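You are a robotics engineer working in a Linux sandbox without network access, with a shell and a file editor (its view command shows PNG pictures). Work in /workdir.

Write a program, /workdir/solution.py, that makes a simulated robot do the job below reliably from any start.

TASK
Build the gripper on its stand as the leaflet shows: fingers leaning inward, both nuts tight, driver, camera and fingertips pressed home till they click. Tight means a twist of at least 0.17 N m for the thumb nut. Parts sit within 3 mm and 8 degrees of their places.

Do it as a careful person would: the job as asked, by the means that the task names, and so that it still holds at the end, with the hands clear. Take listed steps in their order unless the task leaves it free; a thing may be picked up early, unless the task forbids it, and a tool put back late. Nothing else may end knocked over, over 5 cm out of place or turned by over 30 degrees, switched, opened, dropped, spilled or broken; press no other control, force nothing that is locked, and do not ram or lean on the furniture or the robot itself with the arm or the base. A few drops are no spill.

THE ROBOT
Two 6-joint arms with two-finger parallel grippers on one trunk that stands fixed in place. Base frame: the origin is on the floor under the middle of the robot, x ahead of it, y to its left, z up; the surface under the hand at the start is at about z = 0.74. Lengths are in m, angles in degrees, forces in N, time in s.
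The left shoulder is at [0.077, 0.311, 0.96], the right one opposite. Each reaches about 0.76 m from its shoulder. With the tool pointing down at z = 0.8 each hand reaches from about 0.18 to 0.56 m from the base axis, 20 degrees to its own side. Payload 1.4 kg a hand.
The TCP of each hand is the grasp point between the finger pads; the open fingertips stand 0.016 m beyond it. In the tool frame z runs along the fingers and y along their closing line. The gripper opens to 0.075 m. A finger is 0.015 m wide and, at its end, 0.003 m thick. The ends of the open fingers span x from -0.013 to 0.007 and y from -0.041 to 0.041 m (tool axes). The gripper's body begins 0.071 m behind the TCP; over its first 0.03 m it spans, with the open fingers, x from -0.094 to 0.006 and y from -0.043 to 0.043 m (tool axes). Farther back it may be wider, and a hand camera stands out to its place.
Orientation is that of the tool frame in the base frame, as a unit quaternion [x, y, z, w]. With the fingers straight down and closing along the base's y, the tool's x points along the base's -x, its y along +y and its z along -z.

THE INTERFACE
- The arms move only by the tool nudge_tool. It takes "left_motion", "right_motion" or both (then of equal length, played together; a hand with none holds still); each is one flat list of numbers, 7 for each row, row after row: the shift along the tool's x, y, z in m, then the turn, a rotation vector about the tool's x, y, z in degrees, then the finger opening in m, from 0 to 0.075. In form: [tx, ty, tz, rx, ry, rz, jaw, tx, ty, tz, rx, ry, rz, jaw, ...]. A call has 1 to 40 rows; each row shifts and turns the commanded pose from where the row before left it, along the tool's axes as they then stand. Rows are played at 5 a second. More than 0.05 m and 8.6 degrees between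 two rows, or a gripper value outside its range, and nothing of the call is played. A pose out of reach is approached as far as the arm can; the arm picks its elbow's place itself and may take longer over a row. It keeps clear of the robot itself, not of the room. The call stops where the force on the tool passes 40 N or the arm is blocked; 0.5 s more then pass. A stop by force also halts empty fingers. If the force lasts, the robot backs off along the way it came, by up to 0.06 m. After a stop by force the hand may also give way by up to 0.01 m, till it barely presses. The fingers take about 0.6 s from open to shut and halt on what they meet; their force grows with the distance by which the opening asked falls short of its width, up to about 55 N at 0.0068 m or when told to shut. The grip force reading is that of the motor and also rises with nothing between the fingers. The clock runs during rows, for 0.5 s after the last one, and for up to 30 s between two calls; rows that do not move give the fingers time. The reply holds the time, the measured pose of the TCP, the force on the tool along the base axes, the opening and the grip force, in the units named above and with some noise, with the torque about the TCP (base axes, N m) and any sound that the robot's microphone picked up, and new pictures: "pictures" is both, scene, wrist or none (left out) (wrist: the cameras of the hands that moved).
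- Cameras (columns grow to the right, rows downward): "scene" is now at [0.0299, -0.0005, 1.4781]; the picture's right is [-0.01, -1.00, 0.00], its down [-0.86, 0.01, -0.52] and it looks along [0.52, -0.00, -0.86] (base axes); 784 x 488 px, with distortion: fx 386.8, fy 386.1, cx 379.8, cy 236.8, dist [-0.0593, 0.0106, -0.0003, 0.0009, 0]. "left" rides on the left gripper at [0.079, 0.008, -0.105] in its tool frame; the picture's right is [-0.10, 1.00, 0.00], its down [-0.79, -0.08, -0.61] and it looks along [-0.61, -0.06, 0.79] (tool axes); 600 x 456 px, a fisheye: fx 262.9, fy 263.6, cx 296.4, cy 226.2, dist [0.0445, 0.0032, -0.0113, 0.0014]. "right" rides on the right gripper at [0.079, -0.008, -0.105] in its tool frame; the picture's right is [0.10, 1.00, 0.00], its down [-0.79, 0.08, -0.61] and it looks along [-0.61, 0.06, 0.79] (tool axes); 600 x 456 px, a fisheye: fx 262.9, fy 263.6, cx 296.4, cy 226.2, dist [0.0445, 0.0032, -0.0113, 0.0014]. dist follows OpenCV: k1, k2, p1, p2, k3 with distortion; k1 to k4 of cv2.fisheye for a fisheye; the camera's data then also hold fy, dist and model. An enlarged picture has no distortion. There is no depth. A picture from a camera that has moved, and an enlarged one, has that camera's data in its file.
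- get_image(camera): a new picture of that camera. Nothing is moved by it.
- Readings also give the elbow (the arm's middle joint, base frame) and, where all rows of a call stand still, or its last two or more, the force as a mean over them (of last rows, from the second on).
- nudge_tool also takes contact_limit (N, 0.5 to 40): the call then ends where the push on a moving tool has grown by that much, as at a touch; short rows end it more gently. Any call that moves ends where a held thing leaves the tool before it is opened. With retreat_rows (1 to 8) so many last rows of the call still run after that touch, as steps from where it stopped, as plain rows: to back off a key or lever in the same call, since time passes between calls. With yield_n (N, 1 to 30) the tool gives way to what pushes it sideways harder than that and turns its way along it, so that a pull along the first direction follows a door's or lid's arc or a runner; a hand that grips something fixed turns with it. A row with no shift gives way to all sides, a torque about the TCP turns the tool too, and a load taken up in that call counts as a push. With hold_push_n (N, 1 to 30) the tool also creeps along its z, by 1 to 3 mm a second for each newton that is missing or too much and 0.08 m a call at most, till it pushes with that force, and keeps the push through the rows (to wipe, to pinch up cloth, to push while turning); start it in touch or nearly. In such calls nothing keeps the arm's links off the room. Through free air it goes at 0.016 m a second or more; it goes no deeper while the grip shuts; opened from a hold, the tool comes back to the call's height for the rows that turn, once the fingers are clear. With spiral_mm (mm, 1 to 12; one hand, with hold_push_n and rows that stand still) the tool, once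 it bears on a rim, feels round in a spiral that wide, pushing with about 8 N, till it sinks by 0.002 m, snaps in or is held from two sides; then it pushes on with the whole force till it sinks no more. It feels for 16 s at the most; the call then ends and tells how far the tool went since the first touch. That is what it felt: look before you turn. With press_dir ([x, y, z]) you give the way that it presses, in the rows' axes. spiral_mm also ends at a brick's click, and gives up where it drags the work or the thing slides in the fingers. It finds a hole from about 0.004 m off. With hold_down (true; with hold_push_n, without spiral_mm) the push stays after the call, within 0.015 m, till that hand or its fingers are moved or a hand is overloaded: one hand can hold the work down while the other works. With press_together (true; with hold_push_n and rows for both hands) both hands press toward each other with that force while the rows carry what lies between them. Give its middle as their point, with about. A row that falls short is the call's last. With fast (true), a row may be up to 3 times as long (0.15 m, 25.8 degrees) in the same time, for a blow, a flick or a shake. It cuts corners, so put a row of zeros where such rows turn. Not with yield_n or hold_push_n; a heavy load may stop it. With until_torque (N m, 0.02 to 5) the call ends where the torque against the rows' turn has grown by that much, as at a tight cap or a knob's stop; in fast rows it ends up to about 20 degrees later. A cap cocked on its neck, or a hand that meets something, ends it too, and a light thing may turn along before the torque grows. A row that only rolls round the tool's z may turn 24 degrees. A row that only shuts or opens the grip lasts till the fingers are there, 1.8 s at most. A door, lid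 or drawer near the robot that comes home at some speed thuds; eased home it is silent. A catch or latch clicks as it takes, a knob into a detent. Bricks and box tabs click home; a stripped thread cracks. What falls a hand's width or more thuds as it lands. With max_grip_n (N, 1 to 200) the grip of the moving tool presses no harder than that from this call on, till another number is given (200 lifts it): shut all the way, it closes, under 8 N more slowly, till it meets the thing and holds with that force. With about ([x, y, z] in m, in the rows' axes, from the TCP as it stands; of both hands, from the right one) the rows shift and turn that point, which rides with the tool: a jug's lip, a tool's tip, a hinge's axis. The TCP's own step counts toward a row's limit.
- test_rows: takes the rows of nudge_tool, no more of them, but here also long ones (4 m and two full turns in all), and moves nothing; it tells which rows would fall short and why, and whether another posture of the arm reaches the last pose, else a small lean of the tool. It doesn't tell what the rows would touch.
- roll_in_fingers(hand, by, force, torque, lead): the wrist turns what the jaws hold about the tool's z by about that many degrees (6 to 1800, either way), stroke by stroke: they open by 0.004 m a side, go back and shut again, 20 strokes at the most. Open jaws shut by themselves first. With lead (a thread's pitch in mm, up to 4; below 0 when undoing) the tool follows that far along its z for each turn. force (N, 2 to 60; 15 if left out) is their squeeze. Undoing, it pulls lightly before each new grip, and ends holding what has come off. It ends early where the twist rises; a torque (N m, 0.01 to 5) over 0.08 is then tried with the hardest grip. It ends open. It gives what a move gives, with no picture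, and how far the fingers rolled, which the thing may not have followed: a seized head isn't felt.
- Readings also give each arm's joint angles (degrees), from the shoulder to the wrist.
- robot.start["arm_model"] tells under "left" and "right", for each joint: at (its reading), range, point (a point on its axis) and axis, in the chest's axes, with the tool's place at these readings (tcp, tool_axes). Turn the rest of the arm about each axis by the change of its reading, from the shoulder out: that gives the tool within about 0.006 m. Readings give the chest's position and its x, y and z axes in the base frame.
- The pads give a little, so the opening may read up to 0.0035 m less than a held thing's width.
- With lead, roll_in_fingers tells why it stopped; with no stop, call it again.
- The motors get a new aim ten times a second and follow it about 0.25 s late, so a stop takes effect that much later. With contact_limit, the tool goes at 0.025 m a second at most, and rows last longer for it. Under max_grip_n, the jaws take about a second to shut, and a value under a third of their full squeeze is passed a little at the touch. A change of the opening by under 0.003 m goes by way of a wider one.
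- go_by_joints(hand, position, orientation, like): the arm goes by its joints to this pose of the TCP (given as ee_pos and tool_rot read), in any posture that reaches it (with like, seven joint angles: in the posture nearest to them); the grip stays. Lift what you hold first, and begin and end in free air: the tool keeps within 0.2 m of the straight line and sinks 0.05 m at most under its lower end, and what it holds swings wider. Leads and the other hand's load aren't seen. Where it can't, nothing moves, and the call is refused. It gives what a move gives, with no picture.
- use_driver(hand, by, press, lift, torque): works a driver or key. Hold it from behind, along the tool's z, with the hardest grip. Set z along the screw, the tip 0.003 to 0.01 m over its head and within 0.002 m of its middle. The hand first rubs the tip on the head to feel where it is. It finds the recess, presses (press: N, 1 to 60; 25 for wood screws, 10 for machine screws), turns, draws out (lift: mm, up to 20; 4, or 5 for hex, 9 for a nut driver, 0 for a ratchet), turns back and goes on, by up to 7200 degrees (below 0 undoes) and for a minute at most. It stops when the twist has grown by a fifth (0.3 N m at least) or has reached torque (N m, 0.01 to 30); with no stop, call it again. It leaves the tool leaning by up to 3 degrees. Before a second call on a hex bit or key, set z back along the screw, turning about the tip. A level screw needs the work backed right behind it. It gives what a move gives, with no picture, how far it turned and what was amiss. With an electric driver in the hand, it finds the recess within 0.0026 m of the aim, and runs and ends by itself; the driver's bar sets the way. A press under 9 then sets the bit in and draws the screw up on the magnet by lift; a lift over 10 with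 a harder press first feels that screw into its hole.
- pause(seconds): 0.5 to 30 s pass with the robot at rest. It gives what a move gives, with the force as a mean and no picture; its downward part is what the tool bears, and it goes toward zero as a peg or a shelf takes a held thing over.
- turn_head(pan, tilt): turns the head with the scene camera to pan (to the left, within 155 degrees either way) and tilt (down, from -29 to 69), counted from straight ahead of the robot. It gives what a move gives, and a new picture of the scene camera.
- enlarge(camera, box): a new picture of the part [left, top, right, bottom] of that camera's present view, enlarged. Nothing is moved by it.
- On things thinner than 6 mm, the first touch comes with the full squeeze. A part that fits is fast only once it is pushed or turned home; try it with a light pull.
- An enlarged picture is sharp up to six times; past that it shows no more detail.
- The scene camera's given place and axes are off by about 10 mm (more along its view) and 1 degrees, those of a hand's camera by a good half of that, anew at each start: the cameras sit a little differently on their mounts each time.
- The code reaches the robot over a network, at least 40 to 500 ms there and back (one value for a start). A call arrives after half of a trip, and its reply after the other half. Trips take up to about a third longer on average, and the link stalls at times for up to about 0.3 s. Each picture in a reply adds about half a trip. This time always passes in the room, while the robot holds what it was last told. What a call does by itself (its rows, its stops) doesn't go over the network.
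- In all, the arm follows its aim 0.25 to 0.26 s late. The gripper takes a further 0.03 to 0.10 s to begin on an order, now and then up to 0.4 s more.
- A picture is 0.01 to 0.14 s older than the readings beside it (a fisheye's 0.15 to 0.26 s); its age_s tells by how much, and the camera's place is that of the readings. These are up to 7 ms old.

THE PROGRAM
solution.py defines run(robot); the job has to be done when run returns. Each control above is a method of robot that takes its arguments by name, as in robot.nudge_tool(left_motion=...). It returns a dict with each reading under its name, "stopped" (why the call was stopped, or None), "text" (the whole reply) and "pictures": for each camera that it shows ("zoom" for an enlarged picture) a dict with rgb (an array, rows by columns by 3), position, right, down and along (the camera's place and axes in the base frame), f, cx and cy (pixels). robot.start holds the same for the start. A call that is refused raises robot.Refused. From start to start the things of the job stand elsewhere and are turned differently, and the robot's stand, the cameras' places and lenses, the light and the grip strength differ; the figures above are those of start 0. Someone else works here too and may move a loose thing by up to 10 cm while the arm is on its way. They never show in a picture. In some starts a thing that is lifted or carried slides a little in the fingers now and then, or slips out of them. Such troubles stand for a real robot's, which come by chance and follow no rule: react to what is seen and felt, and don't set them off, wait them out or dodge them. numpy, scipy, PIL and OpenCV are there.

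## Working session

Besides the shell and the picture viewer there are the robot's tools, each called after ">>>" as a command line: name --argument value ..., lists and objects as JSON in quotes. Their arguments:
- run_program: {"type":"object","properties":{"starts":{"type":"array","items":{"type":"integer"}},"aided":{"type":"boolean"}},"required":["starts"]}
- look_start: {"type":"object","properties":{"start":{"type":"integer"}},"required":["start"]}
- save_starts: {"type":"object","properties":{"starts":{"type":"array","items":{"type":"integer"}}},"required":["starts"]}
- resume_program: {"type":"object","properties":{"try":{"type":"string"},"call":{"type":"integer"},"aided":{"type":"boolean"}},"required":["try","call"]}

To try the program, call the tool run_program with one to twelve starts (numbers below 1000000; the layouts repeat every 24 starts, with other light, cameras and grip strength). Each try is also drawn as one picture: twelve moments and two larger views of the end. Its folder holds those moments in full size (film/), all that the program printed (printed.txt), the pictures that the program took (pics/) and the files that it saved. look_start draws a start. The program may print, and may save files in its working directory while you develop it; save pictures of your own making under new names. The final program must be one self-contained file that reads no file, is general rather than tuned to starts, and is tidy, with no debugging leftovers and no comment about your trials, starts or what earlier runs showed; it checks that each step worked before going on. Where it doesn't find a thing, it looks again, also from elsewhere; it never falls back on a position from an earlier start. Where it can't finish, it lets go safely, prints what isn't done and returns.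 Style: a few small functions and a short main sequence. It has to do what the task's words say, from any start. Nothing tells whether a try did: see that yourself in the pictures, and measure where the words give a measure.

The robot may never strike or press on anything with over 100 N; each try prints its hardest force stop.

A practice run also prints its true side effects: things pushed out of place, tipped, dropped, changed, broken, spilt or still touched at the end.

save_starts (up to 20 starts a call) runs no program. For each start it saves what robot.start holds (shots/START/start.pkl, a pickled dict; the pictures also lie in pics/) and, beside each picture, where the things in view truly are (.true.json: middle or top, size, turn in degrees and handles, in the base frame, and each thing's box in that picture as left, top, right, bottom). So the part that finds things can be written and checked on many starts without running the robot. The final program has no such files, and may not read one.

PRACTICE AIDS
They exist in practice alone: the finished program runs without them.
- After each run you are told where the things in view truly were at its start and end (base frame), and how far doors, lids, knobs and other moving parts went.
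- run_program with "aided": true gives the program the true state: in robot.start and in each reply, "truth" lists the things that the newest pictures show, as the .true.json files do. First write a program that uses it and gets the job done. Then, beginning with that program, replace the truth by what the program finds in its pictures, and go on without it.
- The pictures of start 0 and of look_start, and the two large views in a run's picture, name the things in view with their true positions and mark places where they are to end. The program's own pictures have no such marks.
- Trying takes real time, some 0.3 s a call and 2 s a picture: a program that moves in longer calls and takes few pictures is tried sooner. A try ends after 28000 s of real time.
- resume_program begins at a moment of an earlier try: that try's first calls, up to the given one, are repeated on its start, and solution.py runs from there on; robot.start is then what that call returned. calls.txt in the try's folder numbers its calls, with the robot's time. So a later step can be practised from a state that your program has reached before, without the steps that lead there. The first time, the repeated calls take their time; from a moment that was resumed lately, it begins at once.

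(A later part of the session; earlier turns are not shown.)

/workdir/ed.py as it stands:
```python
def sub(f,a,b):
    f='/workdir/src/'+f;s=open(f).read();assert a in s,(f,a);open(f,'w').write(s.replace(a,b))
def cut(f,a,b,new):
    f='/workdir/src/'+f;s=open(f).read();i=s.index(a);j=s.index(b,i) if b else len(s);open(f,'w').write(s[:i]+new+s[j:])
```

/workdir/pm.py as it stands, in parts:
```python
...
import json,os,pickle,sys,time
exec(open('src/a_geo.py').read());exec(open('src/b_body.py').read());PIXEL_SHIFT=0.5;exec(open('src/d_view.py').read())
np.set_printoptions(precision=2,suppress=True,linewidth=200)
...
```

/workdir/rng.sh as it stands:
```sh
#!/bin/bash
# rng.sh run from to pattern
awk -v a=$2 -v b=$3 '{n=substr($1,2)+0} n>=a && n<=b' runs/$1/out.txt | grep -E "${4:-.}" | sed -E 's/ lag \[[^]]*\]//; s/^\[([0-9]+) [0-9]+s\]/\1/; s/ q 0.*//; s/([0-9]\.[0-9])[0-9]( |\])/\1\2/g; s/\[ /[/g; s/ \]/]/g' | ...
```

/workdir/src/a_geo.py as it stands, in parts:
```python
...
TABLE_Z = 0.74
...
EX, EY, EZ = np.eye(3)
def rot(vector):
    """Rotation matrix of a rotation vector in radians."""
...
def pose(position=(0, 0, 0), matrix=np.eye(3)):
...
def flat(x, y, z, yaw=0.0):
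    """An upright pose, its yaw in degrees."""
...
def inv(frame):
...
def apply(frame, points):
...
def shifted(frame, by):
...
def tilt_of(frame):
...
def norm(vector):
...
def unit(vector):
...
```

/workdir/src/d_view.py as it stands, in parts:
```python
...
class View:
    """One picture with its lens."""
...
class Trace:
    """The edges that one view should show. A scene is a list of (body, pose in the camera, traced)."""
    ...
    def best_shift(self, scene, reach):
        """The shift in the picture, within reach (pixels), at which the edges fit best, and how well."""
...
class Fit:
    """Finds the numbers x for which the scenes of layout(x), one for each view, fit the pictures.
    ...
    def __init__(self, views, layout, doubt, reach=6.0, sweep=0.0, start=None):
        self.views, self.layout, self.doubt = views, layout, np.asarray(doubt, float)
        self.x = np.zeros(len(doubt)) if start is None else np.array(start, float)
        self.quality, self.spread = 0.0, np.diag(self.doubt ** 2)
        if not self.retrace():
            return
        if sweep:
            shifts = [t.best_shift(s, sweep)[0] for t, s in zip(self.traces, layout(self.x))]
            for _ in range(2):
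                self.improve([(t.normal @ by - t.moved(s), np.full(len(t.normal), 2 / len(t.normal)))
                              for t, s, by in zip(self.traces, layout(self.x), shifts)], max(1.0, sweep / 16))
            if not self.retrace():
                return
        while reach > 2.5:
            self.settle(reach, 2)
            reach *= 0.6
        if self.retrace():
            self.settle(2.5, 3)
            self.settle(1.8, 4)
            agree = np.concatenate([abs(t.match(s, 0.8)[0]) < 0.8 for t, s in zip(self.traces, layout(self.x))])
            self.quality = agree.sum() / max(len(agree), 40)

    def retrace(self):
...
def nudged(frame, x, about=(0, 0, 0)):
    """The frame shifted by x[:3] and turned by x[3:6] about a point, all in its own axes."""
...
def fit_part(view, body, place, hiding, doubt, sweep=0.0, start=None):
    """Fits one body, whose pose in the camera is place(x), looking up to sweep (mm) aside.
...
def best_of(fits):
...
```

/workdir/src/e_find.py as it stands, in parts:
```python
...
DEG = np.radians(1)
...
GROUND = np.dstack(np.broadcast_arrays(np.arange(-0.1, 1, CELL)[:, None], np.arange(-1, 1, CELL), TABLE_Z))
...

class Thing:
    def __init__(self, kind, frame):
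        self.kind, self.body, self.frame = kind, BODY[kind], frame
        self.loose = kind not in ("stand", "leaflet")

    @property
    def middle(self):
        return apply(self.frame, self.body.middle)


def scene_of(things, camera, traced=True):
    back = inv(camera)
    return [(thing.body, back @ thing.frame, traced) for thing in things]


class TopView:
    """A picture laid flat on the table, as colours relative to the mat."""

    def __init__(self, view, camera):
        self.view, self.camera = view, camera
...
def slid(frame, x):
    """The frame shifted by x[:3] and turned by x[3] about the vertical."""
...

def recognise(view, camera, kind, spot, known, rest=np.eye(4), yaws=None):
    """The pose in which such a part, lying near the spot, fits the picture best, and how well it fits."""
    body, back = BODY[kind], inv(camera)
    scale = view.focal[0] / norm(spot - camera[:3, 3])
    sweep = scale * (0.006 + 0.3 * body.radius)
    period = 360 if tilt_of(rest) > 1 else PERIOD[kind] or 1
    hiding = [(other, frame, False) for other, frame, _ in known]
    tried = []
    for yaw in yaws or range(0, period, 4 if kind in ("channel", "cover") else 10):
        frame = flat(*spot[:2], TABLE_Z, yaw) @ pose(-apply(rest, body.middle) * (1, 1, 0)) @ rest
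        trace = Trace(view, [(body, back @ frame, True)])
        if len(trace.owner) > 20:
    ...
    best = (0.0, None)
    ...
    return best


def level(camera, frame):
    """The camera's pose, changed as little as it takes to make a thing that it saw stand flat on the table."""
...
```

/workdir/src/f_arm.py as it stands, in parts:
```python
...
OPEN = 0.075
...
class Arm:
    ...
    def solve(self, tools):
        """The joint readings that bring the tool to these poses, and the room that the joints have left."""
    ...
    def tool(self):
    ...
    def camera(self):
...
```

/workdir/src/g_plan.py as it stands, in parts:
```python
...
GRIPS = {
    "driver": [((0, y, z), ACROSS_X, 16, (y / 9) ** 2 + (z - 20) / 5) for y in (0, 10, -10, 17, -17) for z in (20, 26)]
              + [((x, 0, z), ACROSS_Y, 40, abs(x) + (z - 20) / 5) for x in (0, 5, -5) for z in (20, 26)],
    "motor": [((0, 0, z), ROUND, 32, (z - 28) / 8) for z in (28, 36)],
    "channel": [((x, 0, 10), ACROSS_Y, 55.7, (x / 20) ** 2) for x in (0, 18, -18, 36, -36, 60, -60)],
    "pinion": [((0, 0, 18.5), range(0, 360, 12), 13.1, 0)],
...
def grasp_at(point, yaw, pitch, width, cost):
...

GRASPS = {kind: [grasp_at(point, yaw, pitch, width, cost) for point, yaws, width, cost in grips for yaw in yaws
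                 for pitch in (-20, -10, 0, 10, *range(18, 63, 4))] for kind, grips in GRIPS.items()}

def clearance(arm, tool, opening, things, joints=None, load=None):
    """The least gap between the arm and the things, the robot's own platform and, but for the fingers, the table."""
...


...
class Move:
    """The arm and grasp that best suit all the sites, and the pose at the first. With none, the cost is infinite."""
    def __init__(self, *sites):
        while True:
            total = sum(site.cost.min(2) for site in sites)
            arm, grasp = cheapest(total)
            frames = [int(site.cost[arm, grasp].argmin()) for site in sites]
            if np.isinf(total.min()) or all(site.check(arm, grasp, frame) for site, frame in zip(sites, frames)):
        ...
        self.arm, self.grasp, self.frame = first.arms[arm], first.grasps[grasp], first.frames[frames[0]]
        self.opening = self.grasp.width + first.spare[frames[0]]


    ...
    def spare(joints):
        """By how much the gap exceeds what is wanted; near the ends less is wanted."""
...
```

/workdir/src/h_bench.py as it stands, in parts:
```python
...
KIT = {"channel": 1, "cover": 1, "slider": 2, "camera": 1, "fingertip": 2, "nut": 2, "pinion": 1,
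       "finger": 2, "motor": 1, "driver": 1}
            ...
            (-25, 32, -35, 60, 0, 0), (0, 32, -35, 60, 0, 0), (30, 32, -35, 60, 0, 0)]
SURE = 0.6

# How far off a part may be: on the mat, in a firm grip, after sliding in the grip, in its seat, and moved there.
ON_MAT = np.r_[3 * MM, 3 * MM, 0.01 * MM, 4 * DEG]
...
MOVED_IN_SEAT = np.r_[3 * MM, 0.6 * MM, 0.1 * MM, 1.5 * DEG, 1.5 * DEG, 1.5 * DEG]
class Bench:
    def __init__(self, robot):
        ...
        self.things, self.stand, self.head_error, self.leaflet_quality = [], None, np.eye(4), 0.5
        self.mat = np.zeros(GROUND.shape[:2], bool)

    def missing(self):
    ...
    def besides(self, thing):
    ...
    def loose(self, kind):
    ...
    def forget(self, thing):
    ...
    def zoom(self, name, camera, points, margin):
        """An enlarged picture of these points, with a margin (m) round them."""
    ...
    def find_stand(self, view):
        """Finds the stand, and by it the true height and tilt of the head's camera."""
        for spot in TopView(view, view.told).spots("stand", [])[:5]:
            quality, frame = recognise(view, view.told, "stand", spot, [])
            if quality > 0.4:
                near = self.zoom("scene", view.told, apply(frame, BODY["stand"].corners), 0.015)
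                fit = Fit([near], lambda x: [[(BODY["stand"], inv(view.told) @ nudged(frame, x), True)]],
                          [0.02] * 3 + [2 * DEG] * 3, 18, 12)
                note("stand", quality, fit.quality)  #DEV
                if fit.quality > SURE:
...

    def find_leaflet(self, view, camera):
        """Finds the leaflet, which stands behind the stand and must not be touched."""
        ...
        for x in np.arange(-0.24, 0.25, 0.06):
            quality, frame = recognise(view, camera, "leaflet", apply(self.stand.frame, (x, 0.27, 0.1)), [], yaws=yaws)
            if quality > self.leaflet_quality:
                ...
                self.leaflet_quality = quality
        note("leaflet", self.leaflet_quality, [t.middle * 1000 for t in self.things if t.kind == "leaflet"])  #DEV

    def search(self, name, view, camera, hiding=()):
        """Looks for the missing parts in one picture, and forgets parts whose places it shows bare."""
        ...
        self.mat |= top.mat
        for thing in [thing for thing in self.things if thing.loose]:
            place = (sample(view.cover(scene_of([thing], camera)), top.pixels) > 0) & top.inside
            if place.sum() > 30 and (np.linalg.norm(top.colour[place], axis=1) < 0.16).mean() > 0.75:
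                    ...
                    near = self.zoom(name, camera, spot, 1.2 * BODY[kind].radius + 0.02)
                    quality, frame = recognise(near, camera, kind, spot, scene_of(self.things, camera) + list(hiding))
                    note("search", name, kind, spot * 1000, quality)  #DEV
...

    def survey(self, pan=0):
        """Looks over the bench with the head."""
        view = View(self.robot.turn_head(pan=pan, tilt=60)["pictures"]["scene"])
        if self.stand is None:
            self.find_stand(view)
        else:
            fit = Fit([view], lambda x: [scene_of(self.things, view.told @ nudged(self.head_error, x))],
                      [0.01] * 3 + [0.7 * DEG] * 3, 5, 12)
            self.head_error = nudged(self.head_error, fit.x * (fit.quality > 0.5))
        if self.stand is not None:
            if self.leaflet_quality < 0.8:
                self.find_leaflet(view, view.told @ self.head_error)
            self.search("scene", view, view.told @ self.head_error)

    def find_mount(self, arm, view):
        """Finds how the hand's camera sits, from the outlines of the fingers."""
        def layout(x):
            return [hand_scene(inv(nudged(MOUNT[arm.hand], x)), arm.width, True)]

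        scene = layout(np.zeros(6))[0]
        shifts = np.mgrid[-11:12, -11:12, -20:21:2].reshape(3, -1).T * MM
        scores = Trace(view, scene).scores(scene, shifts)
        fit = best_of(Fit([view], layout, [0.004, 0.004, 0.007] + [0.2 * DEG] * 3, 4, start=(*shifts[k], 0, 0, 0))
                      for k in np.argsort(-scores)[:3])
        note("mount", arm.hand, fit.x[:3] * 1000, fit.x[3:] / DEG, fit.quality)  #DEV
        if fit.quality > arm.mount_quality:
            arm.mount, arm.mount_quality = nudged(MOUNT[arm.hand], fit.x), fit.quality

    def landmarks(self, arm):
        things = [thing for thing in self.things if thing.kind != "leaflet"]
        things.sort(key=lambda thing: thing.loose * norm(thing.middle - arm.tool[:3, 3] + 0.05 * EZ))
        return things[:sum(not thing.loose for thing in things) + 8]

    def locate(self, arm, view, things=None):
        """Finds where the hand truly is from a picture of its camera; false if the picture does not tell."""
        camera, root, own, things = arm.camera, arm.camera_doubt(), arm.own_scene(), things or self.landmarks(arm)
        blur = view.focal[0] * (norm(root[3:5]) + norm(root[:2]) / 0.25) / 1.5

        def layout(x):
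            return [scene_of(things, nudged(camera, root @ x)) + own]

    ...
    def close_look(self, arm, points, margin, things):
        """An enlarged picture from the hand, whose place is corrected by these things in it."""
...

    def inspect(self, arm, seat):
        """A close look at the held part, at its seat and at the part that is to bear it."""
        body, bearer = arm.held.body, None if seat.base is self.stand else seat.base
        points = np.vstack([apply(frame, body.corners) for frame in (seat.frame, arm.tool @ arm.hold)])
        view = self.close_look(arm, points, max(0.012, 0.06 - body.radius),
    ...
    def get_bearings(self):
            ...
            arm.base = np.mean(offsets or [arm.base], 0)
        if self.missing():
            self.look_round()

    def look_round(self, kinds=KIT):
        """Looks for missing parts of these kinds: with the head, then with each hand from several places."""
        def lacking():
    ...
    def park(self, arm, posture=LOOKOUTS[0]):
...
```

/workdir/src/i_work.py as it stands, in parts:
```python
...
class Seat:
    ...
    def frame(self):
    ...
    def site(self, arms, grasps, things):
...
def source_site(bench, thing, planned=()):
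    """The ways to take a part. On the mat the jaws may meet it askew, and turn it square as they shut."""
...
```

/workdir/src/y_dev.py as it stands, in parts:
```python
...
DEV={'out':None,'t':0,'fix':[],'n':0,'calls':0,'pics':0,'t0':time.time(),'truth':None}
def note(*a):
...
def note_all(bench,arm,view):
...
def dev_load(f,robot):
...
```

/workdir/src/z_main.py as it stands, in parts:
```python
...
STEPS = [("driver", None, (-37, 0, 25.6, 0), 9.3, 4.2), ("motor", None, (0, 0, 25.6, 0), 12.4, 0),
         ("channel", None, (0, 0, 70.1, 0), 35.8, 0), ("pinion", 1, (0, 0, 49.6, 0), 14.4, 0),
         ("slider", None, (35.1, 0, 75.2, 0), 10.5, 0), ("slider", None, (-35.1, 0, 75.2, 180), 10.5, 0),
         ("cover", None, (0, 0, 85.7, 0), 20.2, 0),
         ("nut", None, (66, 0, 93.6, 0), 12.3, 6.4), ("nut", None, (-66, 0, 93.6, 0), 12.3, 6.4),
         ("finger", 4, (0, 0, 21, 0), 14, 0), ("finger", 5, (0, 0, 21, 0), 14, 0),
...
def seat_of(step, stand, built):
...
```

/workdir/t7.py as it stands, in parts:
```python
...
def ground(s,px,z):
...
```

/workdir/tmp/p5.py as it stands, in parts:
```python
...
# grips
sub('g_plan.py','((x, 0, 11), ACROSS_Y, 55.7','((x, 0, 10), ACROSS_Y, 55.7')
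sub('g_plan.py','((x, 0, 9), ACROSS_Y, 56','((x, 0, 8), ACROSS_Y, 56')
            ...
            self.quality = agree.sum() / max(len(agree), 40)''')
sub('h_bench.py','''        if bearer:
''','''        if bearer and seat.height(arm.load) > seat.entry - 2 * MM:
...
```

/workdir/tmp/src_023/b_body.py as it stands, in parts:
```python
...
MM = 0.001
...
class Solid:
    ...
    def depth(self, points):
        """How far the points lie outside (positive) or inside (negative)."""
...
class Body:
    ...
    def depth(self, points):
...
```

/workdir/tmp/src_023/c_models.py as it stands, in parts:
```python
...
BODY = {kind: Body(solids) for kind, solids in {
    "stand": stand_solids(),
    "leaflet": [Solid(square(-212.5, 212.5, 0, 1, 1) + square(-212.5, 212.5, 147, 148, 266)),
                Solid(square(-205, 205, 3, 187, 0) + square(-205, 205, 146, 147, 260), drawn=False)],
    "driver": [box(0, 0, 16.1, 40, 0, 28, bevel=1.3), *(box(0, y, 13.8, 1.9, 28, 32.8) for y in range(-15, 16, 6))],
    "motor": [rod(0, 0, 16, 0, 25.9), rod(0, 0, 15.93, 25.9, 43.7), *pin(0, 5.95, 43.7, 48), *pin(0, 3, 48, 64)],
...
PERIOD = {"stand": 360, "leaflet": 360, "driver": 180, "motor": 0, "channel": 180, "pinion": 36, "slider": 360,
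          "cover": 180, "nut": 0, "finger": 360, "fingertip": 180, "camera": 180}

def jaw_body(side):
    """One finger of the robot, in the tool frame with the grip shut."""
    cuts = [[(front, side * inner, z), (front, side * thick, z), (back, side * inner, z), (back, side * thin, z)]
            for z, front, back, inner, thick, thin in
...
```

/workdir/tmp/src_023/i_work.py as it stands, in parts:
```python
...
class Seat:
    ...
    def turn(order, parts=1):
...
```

```bash
cd /workdir && N=40 W=170 ./rng.sh 025_start42 91 135 "=====|hold|down|put 0"; N=40 W=170 ./rng.sh 025_start30 135 160 "=====|hold|down|put 0"; cat > t29.py <<'E'
exec(open('lib.py').read());exec(open('src/z_main.py').read())
class R: pass
for f in ('025_start42/ck_3_91.pkl',glob.glob('runs/025_start30/ck_3_*')[0][5:]):
    bench,built=dev_load('runs/'+f,R())
    seat=seat_of(STEPS[3],bench.stand,built)
    th=bench.loose('pinion')[0]
    source, target = source_site(bench, th), seat.site(bench.arms, GRASPS[seat.kind], bench.besides(th))
    for n,m in (('direct',Move(source,target)),('first',Move(source)),('target',Move(target))):
        print(n,m.cost,m.arm.hand,tilt_of(-m.grasp.tool),m.arm.solve(m.frame@m.grasp.tool)[1],th.middle)
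    for a in range(2):
        c=target.cost[a].min(1).reshape(30,16);print(c.min(0).round(1), np.isfinite(target.cost[a][:,0].reshape(30,16)).sum(0))
E
python t29.py
```

```text
92 ===== pinion True right 38 [0. 0. 18.5] 13.1 6.7 skew 0.00
97 hold [-0.1 -0.3 -0.5 -0.3 0.4 0.1] -1.40
98 ! down pinion [340. -520.]
104 ===== pinion True right 22 [0. 0. 18.5] 13.1 3.4 skew 0.00
107 hold [-0.3 -0.2 -1.5 -0.8 0.0 -0.2] -1.80
108 ! down pinion [340. -520.]
113 ===== pinion True right 22 [0. 0. 18.5] 13.1 3.4 skew 0.00
116 hold [-1.9 -0.2 -0.4 -0.5 0.4 -1.4] -1.60
117 ! down pinion [340. -520.]
122 ===== pinion True right 22 [0. 0. 18.5] 13.1 3.5 skew 0.00
125 hold [-0.4 0.0 0.5 -0.2 0.7 0.2] -1.60
128 put 0 [-2.1 1.2 27.2] [1.0 0.4 0.5] b 45 F [-4.3 -2.5 1.2]
139 ===== pinion True right 46 [0. 0. 18.5] 13.1 1.4 skew 0.00
144 hold [-2.9 0.3 1.0 0.1 -0.1 0.3] 0.20
145 ! down pinion [300. -440.]
150 ===== pinion True right 0 [0. 0. 18.5] 13.1 2.5 skew 0.00
153 hold [0.5 0.3 -0.6 -0.1 -0.2 -0.3] -1.50
156 put 0 [-2.2 -0.0 26.1] [0.2 0.4 0.9] b 38 F [1.6 0.4 1.8]
direct 6.7949670229699795 right 38.00000000000001 6.271903138969952 [ 0.62 -0.18  0.75]
first 1.613224531485543 right 45.99999999999999 8.85179716123974 [ 0.62 -0.18  0.75]
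target 3.3573940442049603 right 26.000000000000053 11.685896704256967 [ 0.62 -0.18  0.75]
[inf inf inf inf inf inf inf inf inf 4.3 3.4 3.8 3.6 3.4 3.7 4.3] [0 0 0 0 0 0 0 0 0 3 5 7 8 9 9 9]
[4.2 4.1 inf inf 4.2 3.4 3.4 3.8 4.3 4.8 5.3 5.6 5.7 5.9 3.7 4.3] [ 2  2  0  0  8 10 11 12 12 12 13 13 13 13 13 13]
direct inf left 19.999999999999993 -283.72936429065123 [ 0.65 -0.13  0.75]
first 1.3970765616477283 right 45.99999999999999 9.963523815106976 [ 0.65 -0.13  0.75]
target 2.61552159263166 right 0.0 8.807923295480244 [ 0.65 -0.13  0.75]
[3.5 inf inf inf inf 3.5 2.7 2.7 4.5 3.2 2.7 2.8 2.8 3.1 3.7 4.3] [ 2  0  0  0  0  4  7  2  2  2  2  1  2 12 12 13]
[2.9 3.3 2.6 2.7 2.7 3.7 2.8 3.2 2.7 3.5 4.6 6.3 inf 3.1 3.7 4.3] [ 6  6  5 15 15 15 15  1  2  1  1  1  0 13 13 13]
```

```bash
cd /workdir && cp -r src tmp/src_025 && cat > tmp/p1.py <<'E'
exec(open('ed.py').read())
# ---- view
sub('src/d_view.py','''        self.quality, self.spread = 0.0, np.diag(self.doubt ** 2)
''','''        self.quality, self.support, self.spread = 0.0, -np.inf, np.diag(self.doubt ** 2)
''')
sub('src/d_view.py','''            self.quality = agree.sum() / max(len(agree), 40)
''','''            self.quality, self.support = agree.sum() / max(len(agree), 40), (agree - 0.45).sum()
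''')
# ---- find
sub('src/e_find.py','''class Thing:
    def __init__(self, kind, frame):
        self.kind, self.body, self.frame = kind, BODY[kind], frame
        self.loose = kind not in ("stand", "leaflet")

    @property
    def middle(self):
        return apply(self.frame, self.body.middle)
''','''class Thing:
    """A thing on the bench. A part is loose until it is built in, and doubtful while it may lie otherwise than it seems."""

    def __init__(self, kind, frame, doubtful=False):
        self.kind, self.body, self.frame, self.doubtful = kind, BODY[kind], frame, doubtful
        self.loose, self.stays_in_reach = kind not in ("stand", "leaflet"), False

    @property
    def middle(self):
        return apply(self.frame, self.body.middle)

    @property
    def corners(self):
        return apply(self.frame, self.body.corners)

    @property
    def on_mat(self):
        return self.corners[:, 2].min() < TABLE_Z + 0.005
''')
cut('src/e_find.py','def recognise(','def level(','''def resting(body, turn=np.eye(3)):
    """The pose of a body that is turned so, with its middle over the origin and its lowest corner on the ground."""
    return pose(-np.r_[(turn @ body.middle)[:2], (body.corners @ turn[2]).min()], turn)


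def toppled_rests(kind):
    """The poses other than upright in which a part is likely to come to rest."""
    body, ups = BODY[kind], [EZ]
    cloud = np.random.default_rng(0).uniform(body.corners.min(0), body.corners.max(0), (20000, 3))
    weight, planes = cloud[body.depth(cloud) < 0].mean(0), ConvexHull(body.corners).equations
    heights = -planes @ (*weight, 1)
    for down, height in zip(planes[:, :3], heights):
        steady = (planes @ (*(weight + height * down), 1)).max() < 0.01 * MM and height < 2.6 * heights.min()
        if steady and all(apply(turn, up) @ down > -0.94 for up in ups for turn in symmetries(kind)):
            ups.append(-down)
    return [resting(body, rot(unit(np.cross(up, EZ) + 1e-6 * EX) * np.arccos(max(up[2], -1)))) for up in ups[1:]]


def recognise(view, camera, kind, spot, known, rest=None, yaws=None):
    """The best fit of such a part, lying near the spot, to the picture. Its pose is the fit's frame."""
    body, back = BODY[kind], inv(camera)
    sweep = view.focal[0] / norm(spot - camera[:3, 3]) * (0.006 + 0.3 * body.radius)
    hiding = [(other, frame, False) for other, frame, _ in known]

    def promise(frame):
        scene = [(body, back @ frame, True)]
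        trace = Trace(view, scene)
        return trace.best_shift(scene, sweep)[1] if len(trace.owner) > 20 else -1

    def fitted(frame):
        fit = Fit([view], lambda x: [[(body, back @ slid(frame, x), True)] + hiding],
                  [0.02, 0.02, 0.001, 0.2], max(5, sweep / 4), sweep)
        sight = frame[:3, 3] - camera[:3, 3]
        fit.frame = shifted(slid(frame, fit.x), -sight * fit.x[2] / sight[2])
        return fit

    frames = [flat(*spot[:2], TABLE_Z, yaw) @ (resting(body) if rest is None else rest)
              for yaw in yaws or range(0, PERIOD[kind] or 1, 4 if kind in ("channel", "cover") else 10)]
    return best_of(map(fitted, sorted(frames, key=promise)[-4:]))


def recognise_fallen(view, camera, kind, spot, known):
    """Like recognise, for a part that may have toppled."""
    fits = [recognise(view, camera, kind, spot, known, rest, range(first, first + 90, 10))
            for rest in toppled_rests(kind) for first in range(0, 360, 90)]
    upright = recognise(view, camera, kind, spot, known)
    if kind == "cover":  # Its two sides look the same.
        return upright
    return max([upright] + fits, key=lambda fit: fit.support)


''')
sub('src/c_models.py','''

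def jaw_body(''','''

def symmetries(kind):
    return [flat(0, 0, 0, yaw) for yaw in range(0, 360, PERIOD[kind] or 15)]


def jaw_body(''')
E
python tmp/p1.py && cat ed.py && cat > t30.py <<'E'
exec(open('lib.py').read())
for k in KIT:
    print(k,[(r[2,:3].round(2).tolist()) for r in toppled_rests(k)])
E
python t30.py
```

```text
Traceback (most recent call last):
  File "/workdir/tmp/p1.py", line 3, in <module>
    sub('src/d_view.py','''        self.quality, self.spread = 0.0, np.diag(self.doubt ** 2)
    ~~~^^^^^^^^^^^^^^^^^^^^^^^^^^^^^^^^^^^^^^^^^^^^^^^^^^^^^^^^^^^^^^^^^^^^^^^^^^^^^^^^^^^^^
  File "<string>", line 2, in sub
FileNotFoundError: [Errno 2] No such file or directory: '/workdir/src/src/d_view.py'
python3.13: can't open file '/workdir/t30.py': [Errno 2] No such file or directory
```

```bash
cd /workdir && cat ed.py; sed -i "s#'src/#'#g" tmp/p1.py && python tmp/p1.py; cat > t30.py <<'E'
exec(open('lib.py').read())
for k in KIT:
    print(k,[(r[2,:3].round(2).tolist()) for r in toppled_rests(k)])
E
python t30.py
```

```text
def sub(f,a,b):
    f='/workdir/src/'+f;s=open(f).read();assert a in s,(f,a);open(f,'w').write(s.replace(a,b))
def cut(f,a,b,new):
    f='/workdir/src/'+f;s=open(f).read();i=s.index(a);j=s.index(b,i) if b else len(s);open(f,'w').write(s[:i]+new+s[j:])
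channel [[0.0, 0.0, -1.0]]
cover [[0.0, 0.0, -1.0]]
slider [[0.56, 0.71, -0.44], [0.57, 0.22, -0.79], [-0.99, 0.0, -0.13], [0.0, 0.89, -0.46], [-0.0, -0.89, -0.46]]
camera [[0.0, 1.0, 0.0], [-1.0, 0.0, 0.0], [-0.0, -0.53, -0.85], [0.0, 0.0, -1.0]]
fingertip [[0.0, 1.0, 0.0], [-1.0, 0.0, 0.0], [0.0, 0.0, -1.0]]
nut [[0.65, -0.13, 0.75], [-0.88, 0.47, 0.0], [0.0, 0.0, -1.0]]
pinion [[-0.76, 0.55, -0.34], [0.0, 0.0, -1.0]]
finger [[-0.57, 0.75, -0.33], [-0.57, -0.75, -0.33], [0.0, 1.0, -0.09], [0.99, 0.0, 0.15], [-0.93, 0.0, -0.38], [-0.0, -1.0, -0.09]]
motor [[-0.1, 1.0, 0.0]]
driver [[-1.0, 0.0, 0.0], [0.0, 1.0, 0.0], [0.0, 0.0, -1.0]]
```

```bash
cd /workdir && cat > tmp/p2.py <<'E'
exec(open('ed.py').read())
sub('e_find.py','''    fits = [recognise(view, camera, kind, spot, known, rest, range(first, first + 90, 10))
            for rest in toppled_rests(kind) for first in range(0, 360, 90)]
    upright = recognise(view, camera, kind, spot, known)
    if kind == "cover":  # Its two sides look the same.
        return upright
    return max([upright] + fits, key=lambda fit: fit.support)
''','''    fits = [recognise(view, camera, kind, spot, known, rest, range(first, first + 90, 10))
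            for rest in toppled_rests(kind) if kind != "cover" for first in range(0, 360, 90)]
    return max([recognise(view, camera, kind, spot, known)] + fits, key=lambda fit: fit.support)
''')
sub('e_find.py','"""Like recognise, for a part that may have toppled."""','"""Like recognise, for a part that may have toppled. The cover is the same either way up."""')
# ---- plan
sub('g_plan.py','''ACROSS_X, 16, (y / 9) ** 2 + (z - 20) / 5)''','''ACROSS_X, 16, (y / 9) ** 2 + (z - 12) / 5)''')
cut('g_plan.py','GRASPS = {','def clearance(','''def grasps_of(kind, pitches):
    return [grasp_at(point, yaw, pitch, width, cost)
            for point, yaws, width, cost in GRIPS[kind] for yaw in yaws for pitch in pitches]


GRASPS = {kind: grasps_of(kind, (-20, -10, 0, 10, *range(18, 63, 4))) for kind in GRIPS}


''')
sub('g_plan.py','''        self.opening = self.grasp.width + first.spare[frames[0]]
''','''        self.opening = min(self.grasp.width + first.spare[frames[0]], OPEN)
''')
sub('g_plan.py','''    while True:
        onward = anew.cost + target.cost.min(2, keepdims=True)
        total = held.cost[0, 0] + np.minimum(onward.min((0, 1)), 50)
''','''    far = np.linalg.norm(held.frames[:, :3, 3] - held.arms[0].tool[:3, 3], axis=1)
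    while True:
        onward = anew.cost + target.cost.min(2, keepdims=True)
        total = held.cost[0, 0] + np.minimum(onward.min((0, 1)), 50) + 3 * far
''')
# ---- bench
sub('h_bench.py','''SURE = 0.6
''','''SURE = 0.6
MOVABLE = ("slider", "finger", "fingertip")
''')
sub('h_bench.py','''        self.mat = np.zeros(GROUND.shape[:2], bool)
''','''        self.mat, self.untouched = np.zeros(GROUND.shape[:2], bool), True
''')
cut('h_bench.py','''            quality, frame = recognise(view, view.told, "stand", spot, [])''','''                near = self.zoom("scene", view.told''','''            rough = recognise(view, view.told, "stand", spot, [])
            frame = rough.frame
            if rough.quality > 0.4:
''')
sub('h_bench.py','note("stand", quality, fit.quality)','note("stand", rough.quality, fit.quality)')
cut('h_bench.py','''            quality, frame = recognise(view, camera, "leaflet"''','''        note("leaflet"''','''            fit = recognise(view, camera, "leaflet", apply(self.stand.frame, (x, 0.27, 0.1)), [], yaws=yaws)
            if fit.quality > self.leaflet_quality:
                self.things = [thing for thing in self.things if thing.kind != "leaflet"] + [Thing("leaflet", fit.frame)]
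                self.leaflet_quality = fit.quality
''')
cut('h_bench.py','''                    quality, frame = recognise(near''','''    def survey(''','''                    fit = (recognise if self.untouched else recognise_fallen)(
                        near, camera, kind, spot, scene_of(self.things, camera) + list(hiding))
                    note("search", name, kind, spot * 1000, fit.quality, tilt_of(fit.frame))  #DEV
                    if fit.quality > SURE:
                        self.things.append(Thing(kind, fit.frame, not self.untouched))

''')
sub('h_bench.py','''        for thing in [thing for thing in self.things if thing.loose]:
            place''','''        for thing in [thing for thing in self.things if thing.loose and thing.on_mat]:
            place''')
cut('h_bench.py','''    def survey(''','''    def find_mount(''','''    def survey(self, pan=0):
        """Looks over the bench with the head; gives its camera's true pose."""
        view = View(self.robot.turn_head(pan=pan, tilt=60)["pictures"]["scene"])
        if self.stand is None:
            self.find_stand(view)
        else:
            fit = Fit([view], lambda x: [scene_of(self.things, view.told @ nudged(self.head_error, x))],
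                      [0.01] * 3 + [0.7 * DEG] * 3, 5, 12)
            self.head_error = nudged(self.head_error, fit.x * (fit.quality > 0.5))
        camera = view.told @ self.head_error
        if self.stand is not None:
            if self.leaflet_quality < 0.8:
                self.find_leaflet(view, camera)
            self.search("scene", view, camera)
        return camera

    def riders(self):
        """The parts on the stand that can move along the channel."""
        return [thing for thing in self.things if thing.kind in MOVABLE and not thing.on_mat]

    def gauge(self):
        """Measures with the head where the sliders, and the parts on them, have got to."""
        for arm in self.arms:
            self.park(arm)
        camera, riders = self.survey(), self.riders()
        fixed = [thing for thing in self.things if thing.kind != "leaflet" and not thing.loose and thing not in riders]
        view = self.zoom("scene", camera, apply(self.stand.frame, EZ * 0.09), 0.08)
        fit = Fit([view], lambda x: [scene_of(fixed, nudged(camera, x)) + scene_of(riders, camera, False)],
                  [0.005] * 3 + [0.3 * DEG] * 3, 6, 15)
        camera = nudged(camera, fit.x)
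        for thing in riders if fit.quality > 0.45 else ():
            back, hiding = inv(camera), scene_of(self.besides(thing), camera, False)
            best = best_of(fit_part(view, thing.body, lambda x: back @ nudged(thing.frame, x), hiding, MOVED_IN_SEAT, 0,
                                    (shift * MM, 0, 0, 0, 0, 0)) for shift in sorted(np.arange(-7.5, 8, 1.5), key=abs))
            note("  gauge", fit.quality, thing.kind, best.quality, best.x[:3] * 1000, best.x[3:6] / DEG)  #DEV
            if best.quality > 0.5:
                thing.frame = nudged(thing.frame, best.x)
        note_riders(self, view, camera)  #DEV

''')
sub('h_bench.py','''    def inspect(self, arm, seat):
        """A close look at the held part, at its seat and at the part that is to bear it."""
        body, bearer = arm.held.body, None if seat.base is self.stand else seat.base
''','''    def identify(self, arm, thing):
        """Finds from close by how a part lies on the mat, or forgets it."""
        view = self.close_look(arm, thing.middle, thing.body.radius + 0.035,
                               [other for other in self.landmarks(arm) if other is not thing])
        fit = recognise_fallen(view, arm.camera, thing.kind, thing.middle, self.hiding(arm, [thing]))
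        thing.frame, thing.doubtful, thing.stays_in_reach = fit.frame, False, False
        note("! identify", thing.kind, fit.quality, thing.middle * 1000, thing.frame[2, :3], true_pose(thing))  #DEV
        note_all(self, arm, view)  #DEV
        if fit.quality < 0.55:
            self.forget(thing)

    def inspect(self, arm, seat):
        """A close look at the held part, at its seat and at the part that the seat moves with."""
        body, bearer = arm.held.body, seat.twin or (None if seat.base is self.stand else seat.base)
''')
sub('h_bench.py','''        if self.missing():
            self.look_round()

''','''        if self.missing():
            self.look_round()
        self.untouched = False

''')
E
python tmp/p2.py; grep -n "apply(thing.frame, thing.body.corners)" src/*.py | cut -c1-60
```

```text
src/i_work.py:72:    above = (apply(thing.frame, thing.body.
src/i_work.py:135:        view = bench.close_look(arm, apply
src/i_work.py:152:        cv2.fillConvexPoly(taken, cv2.conv
```

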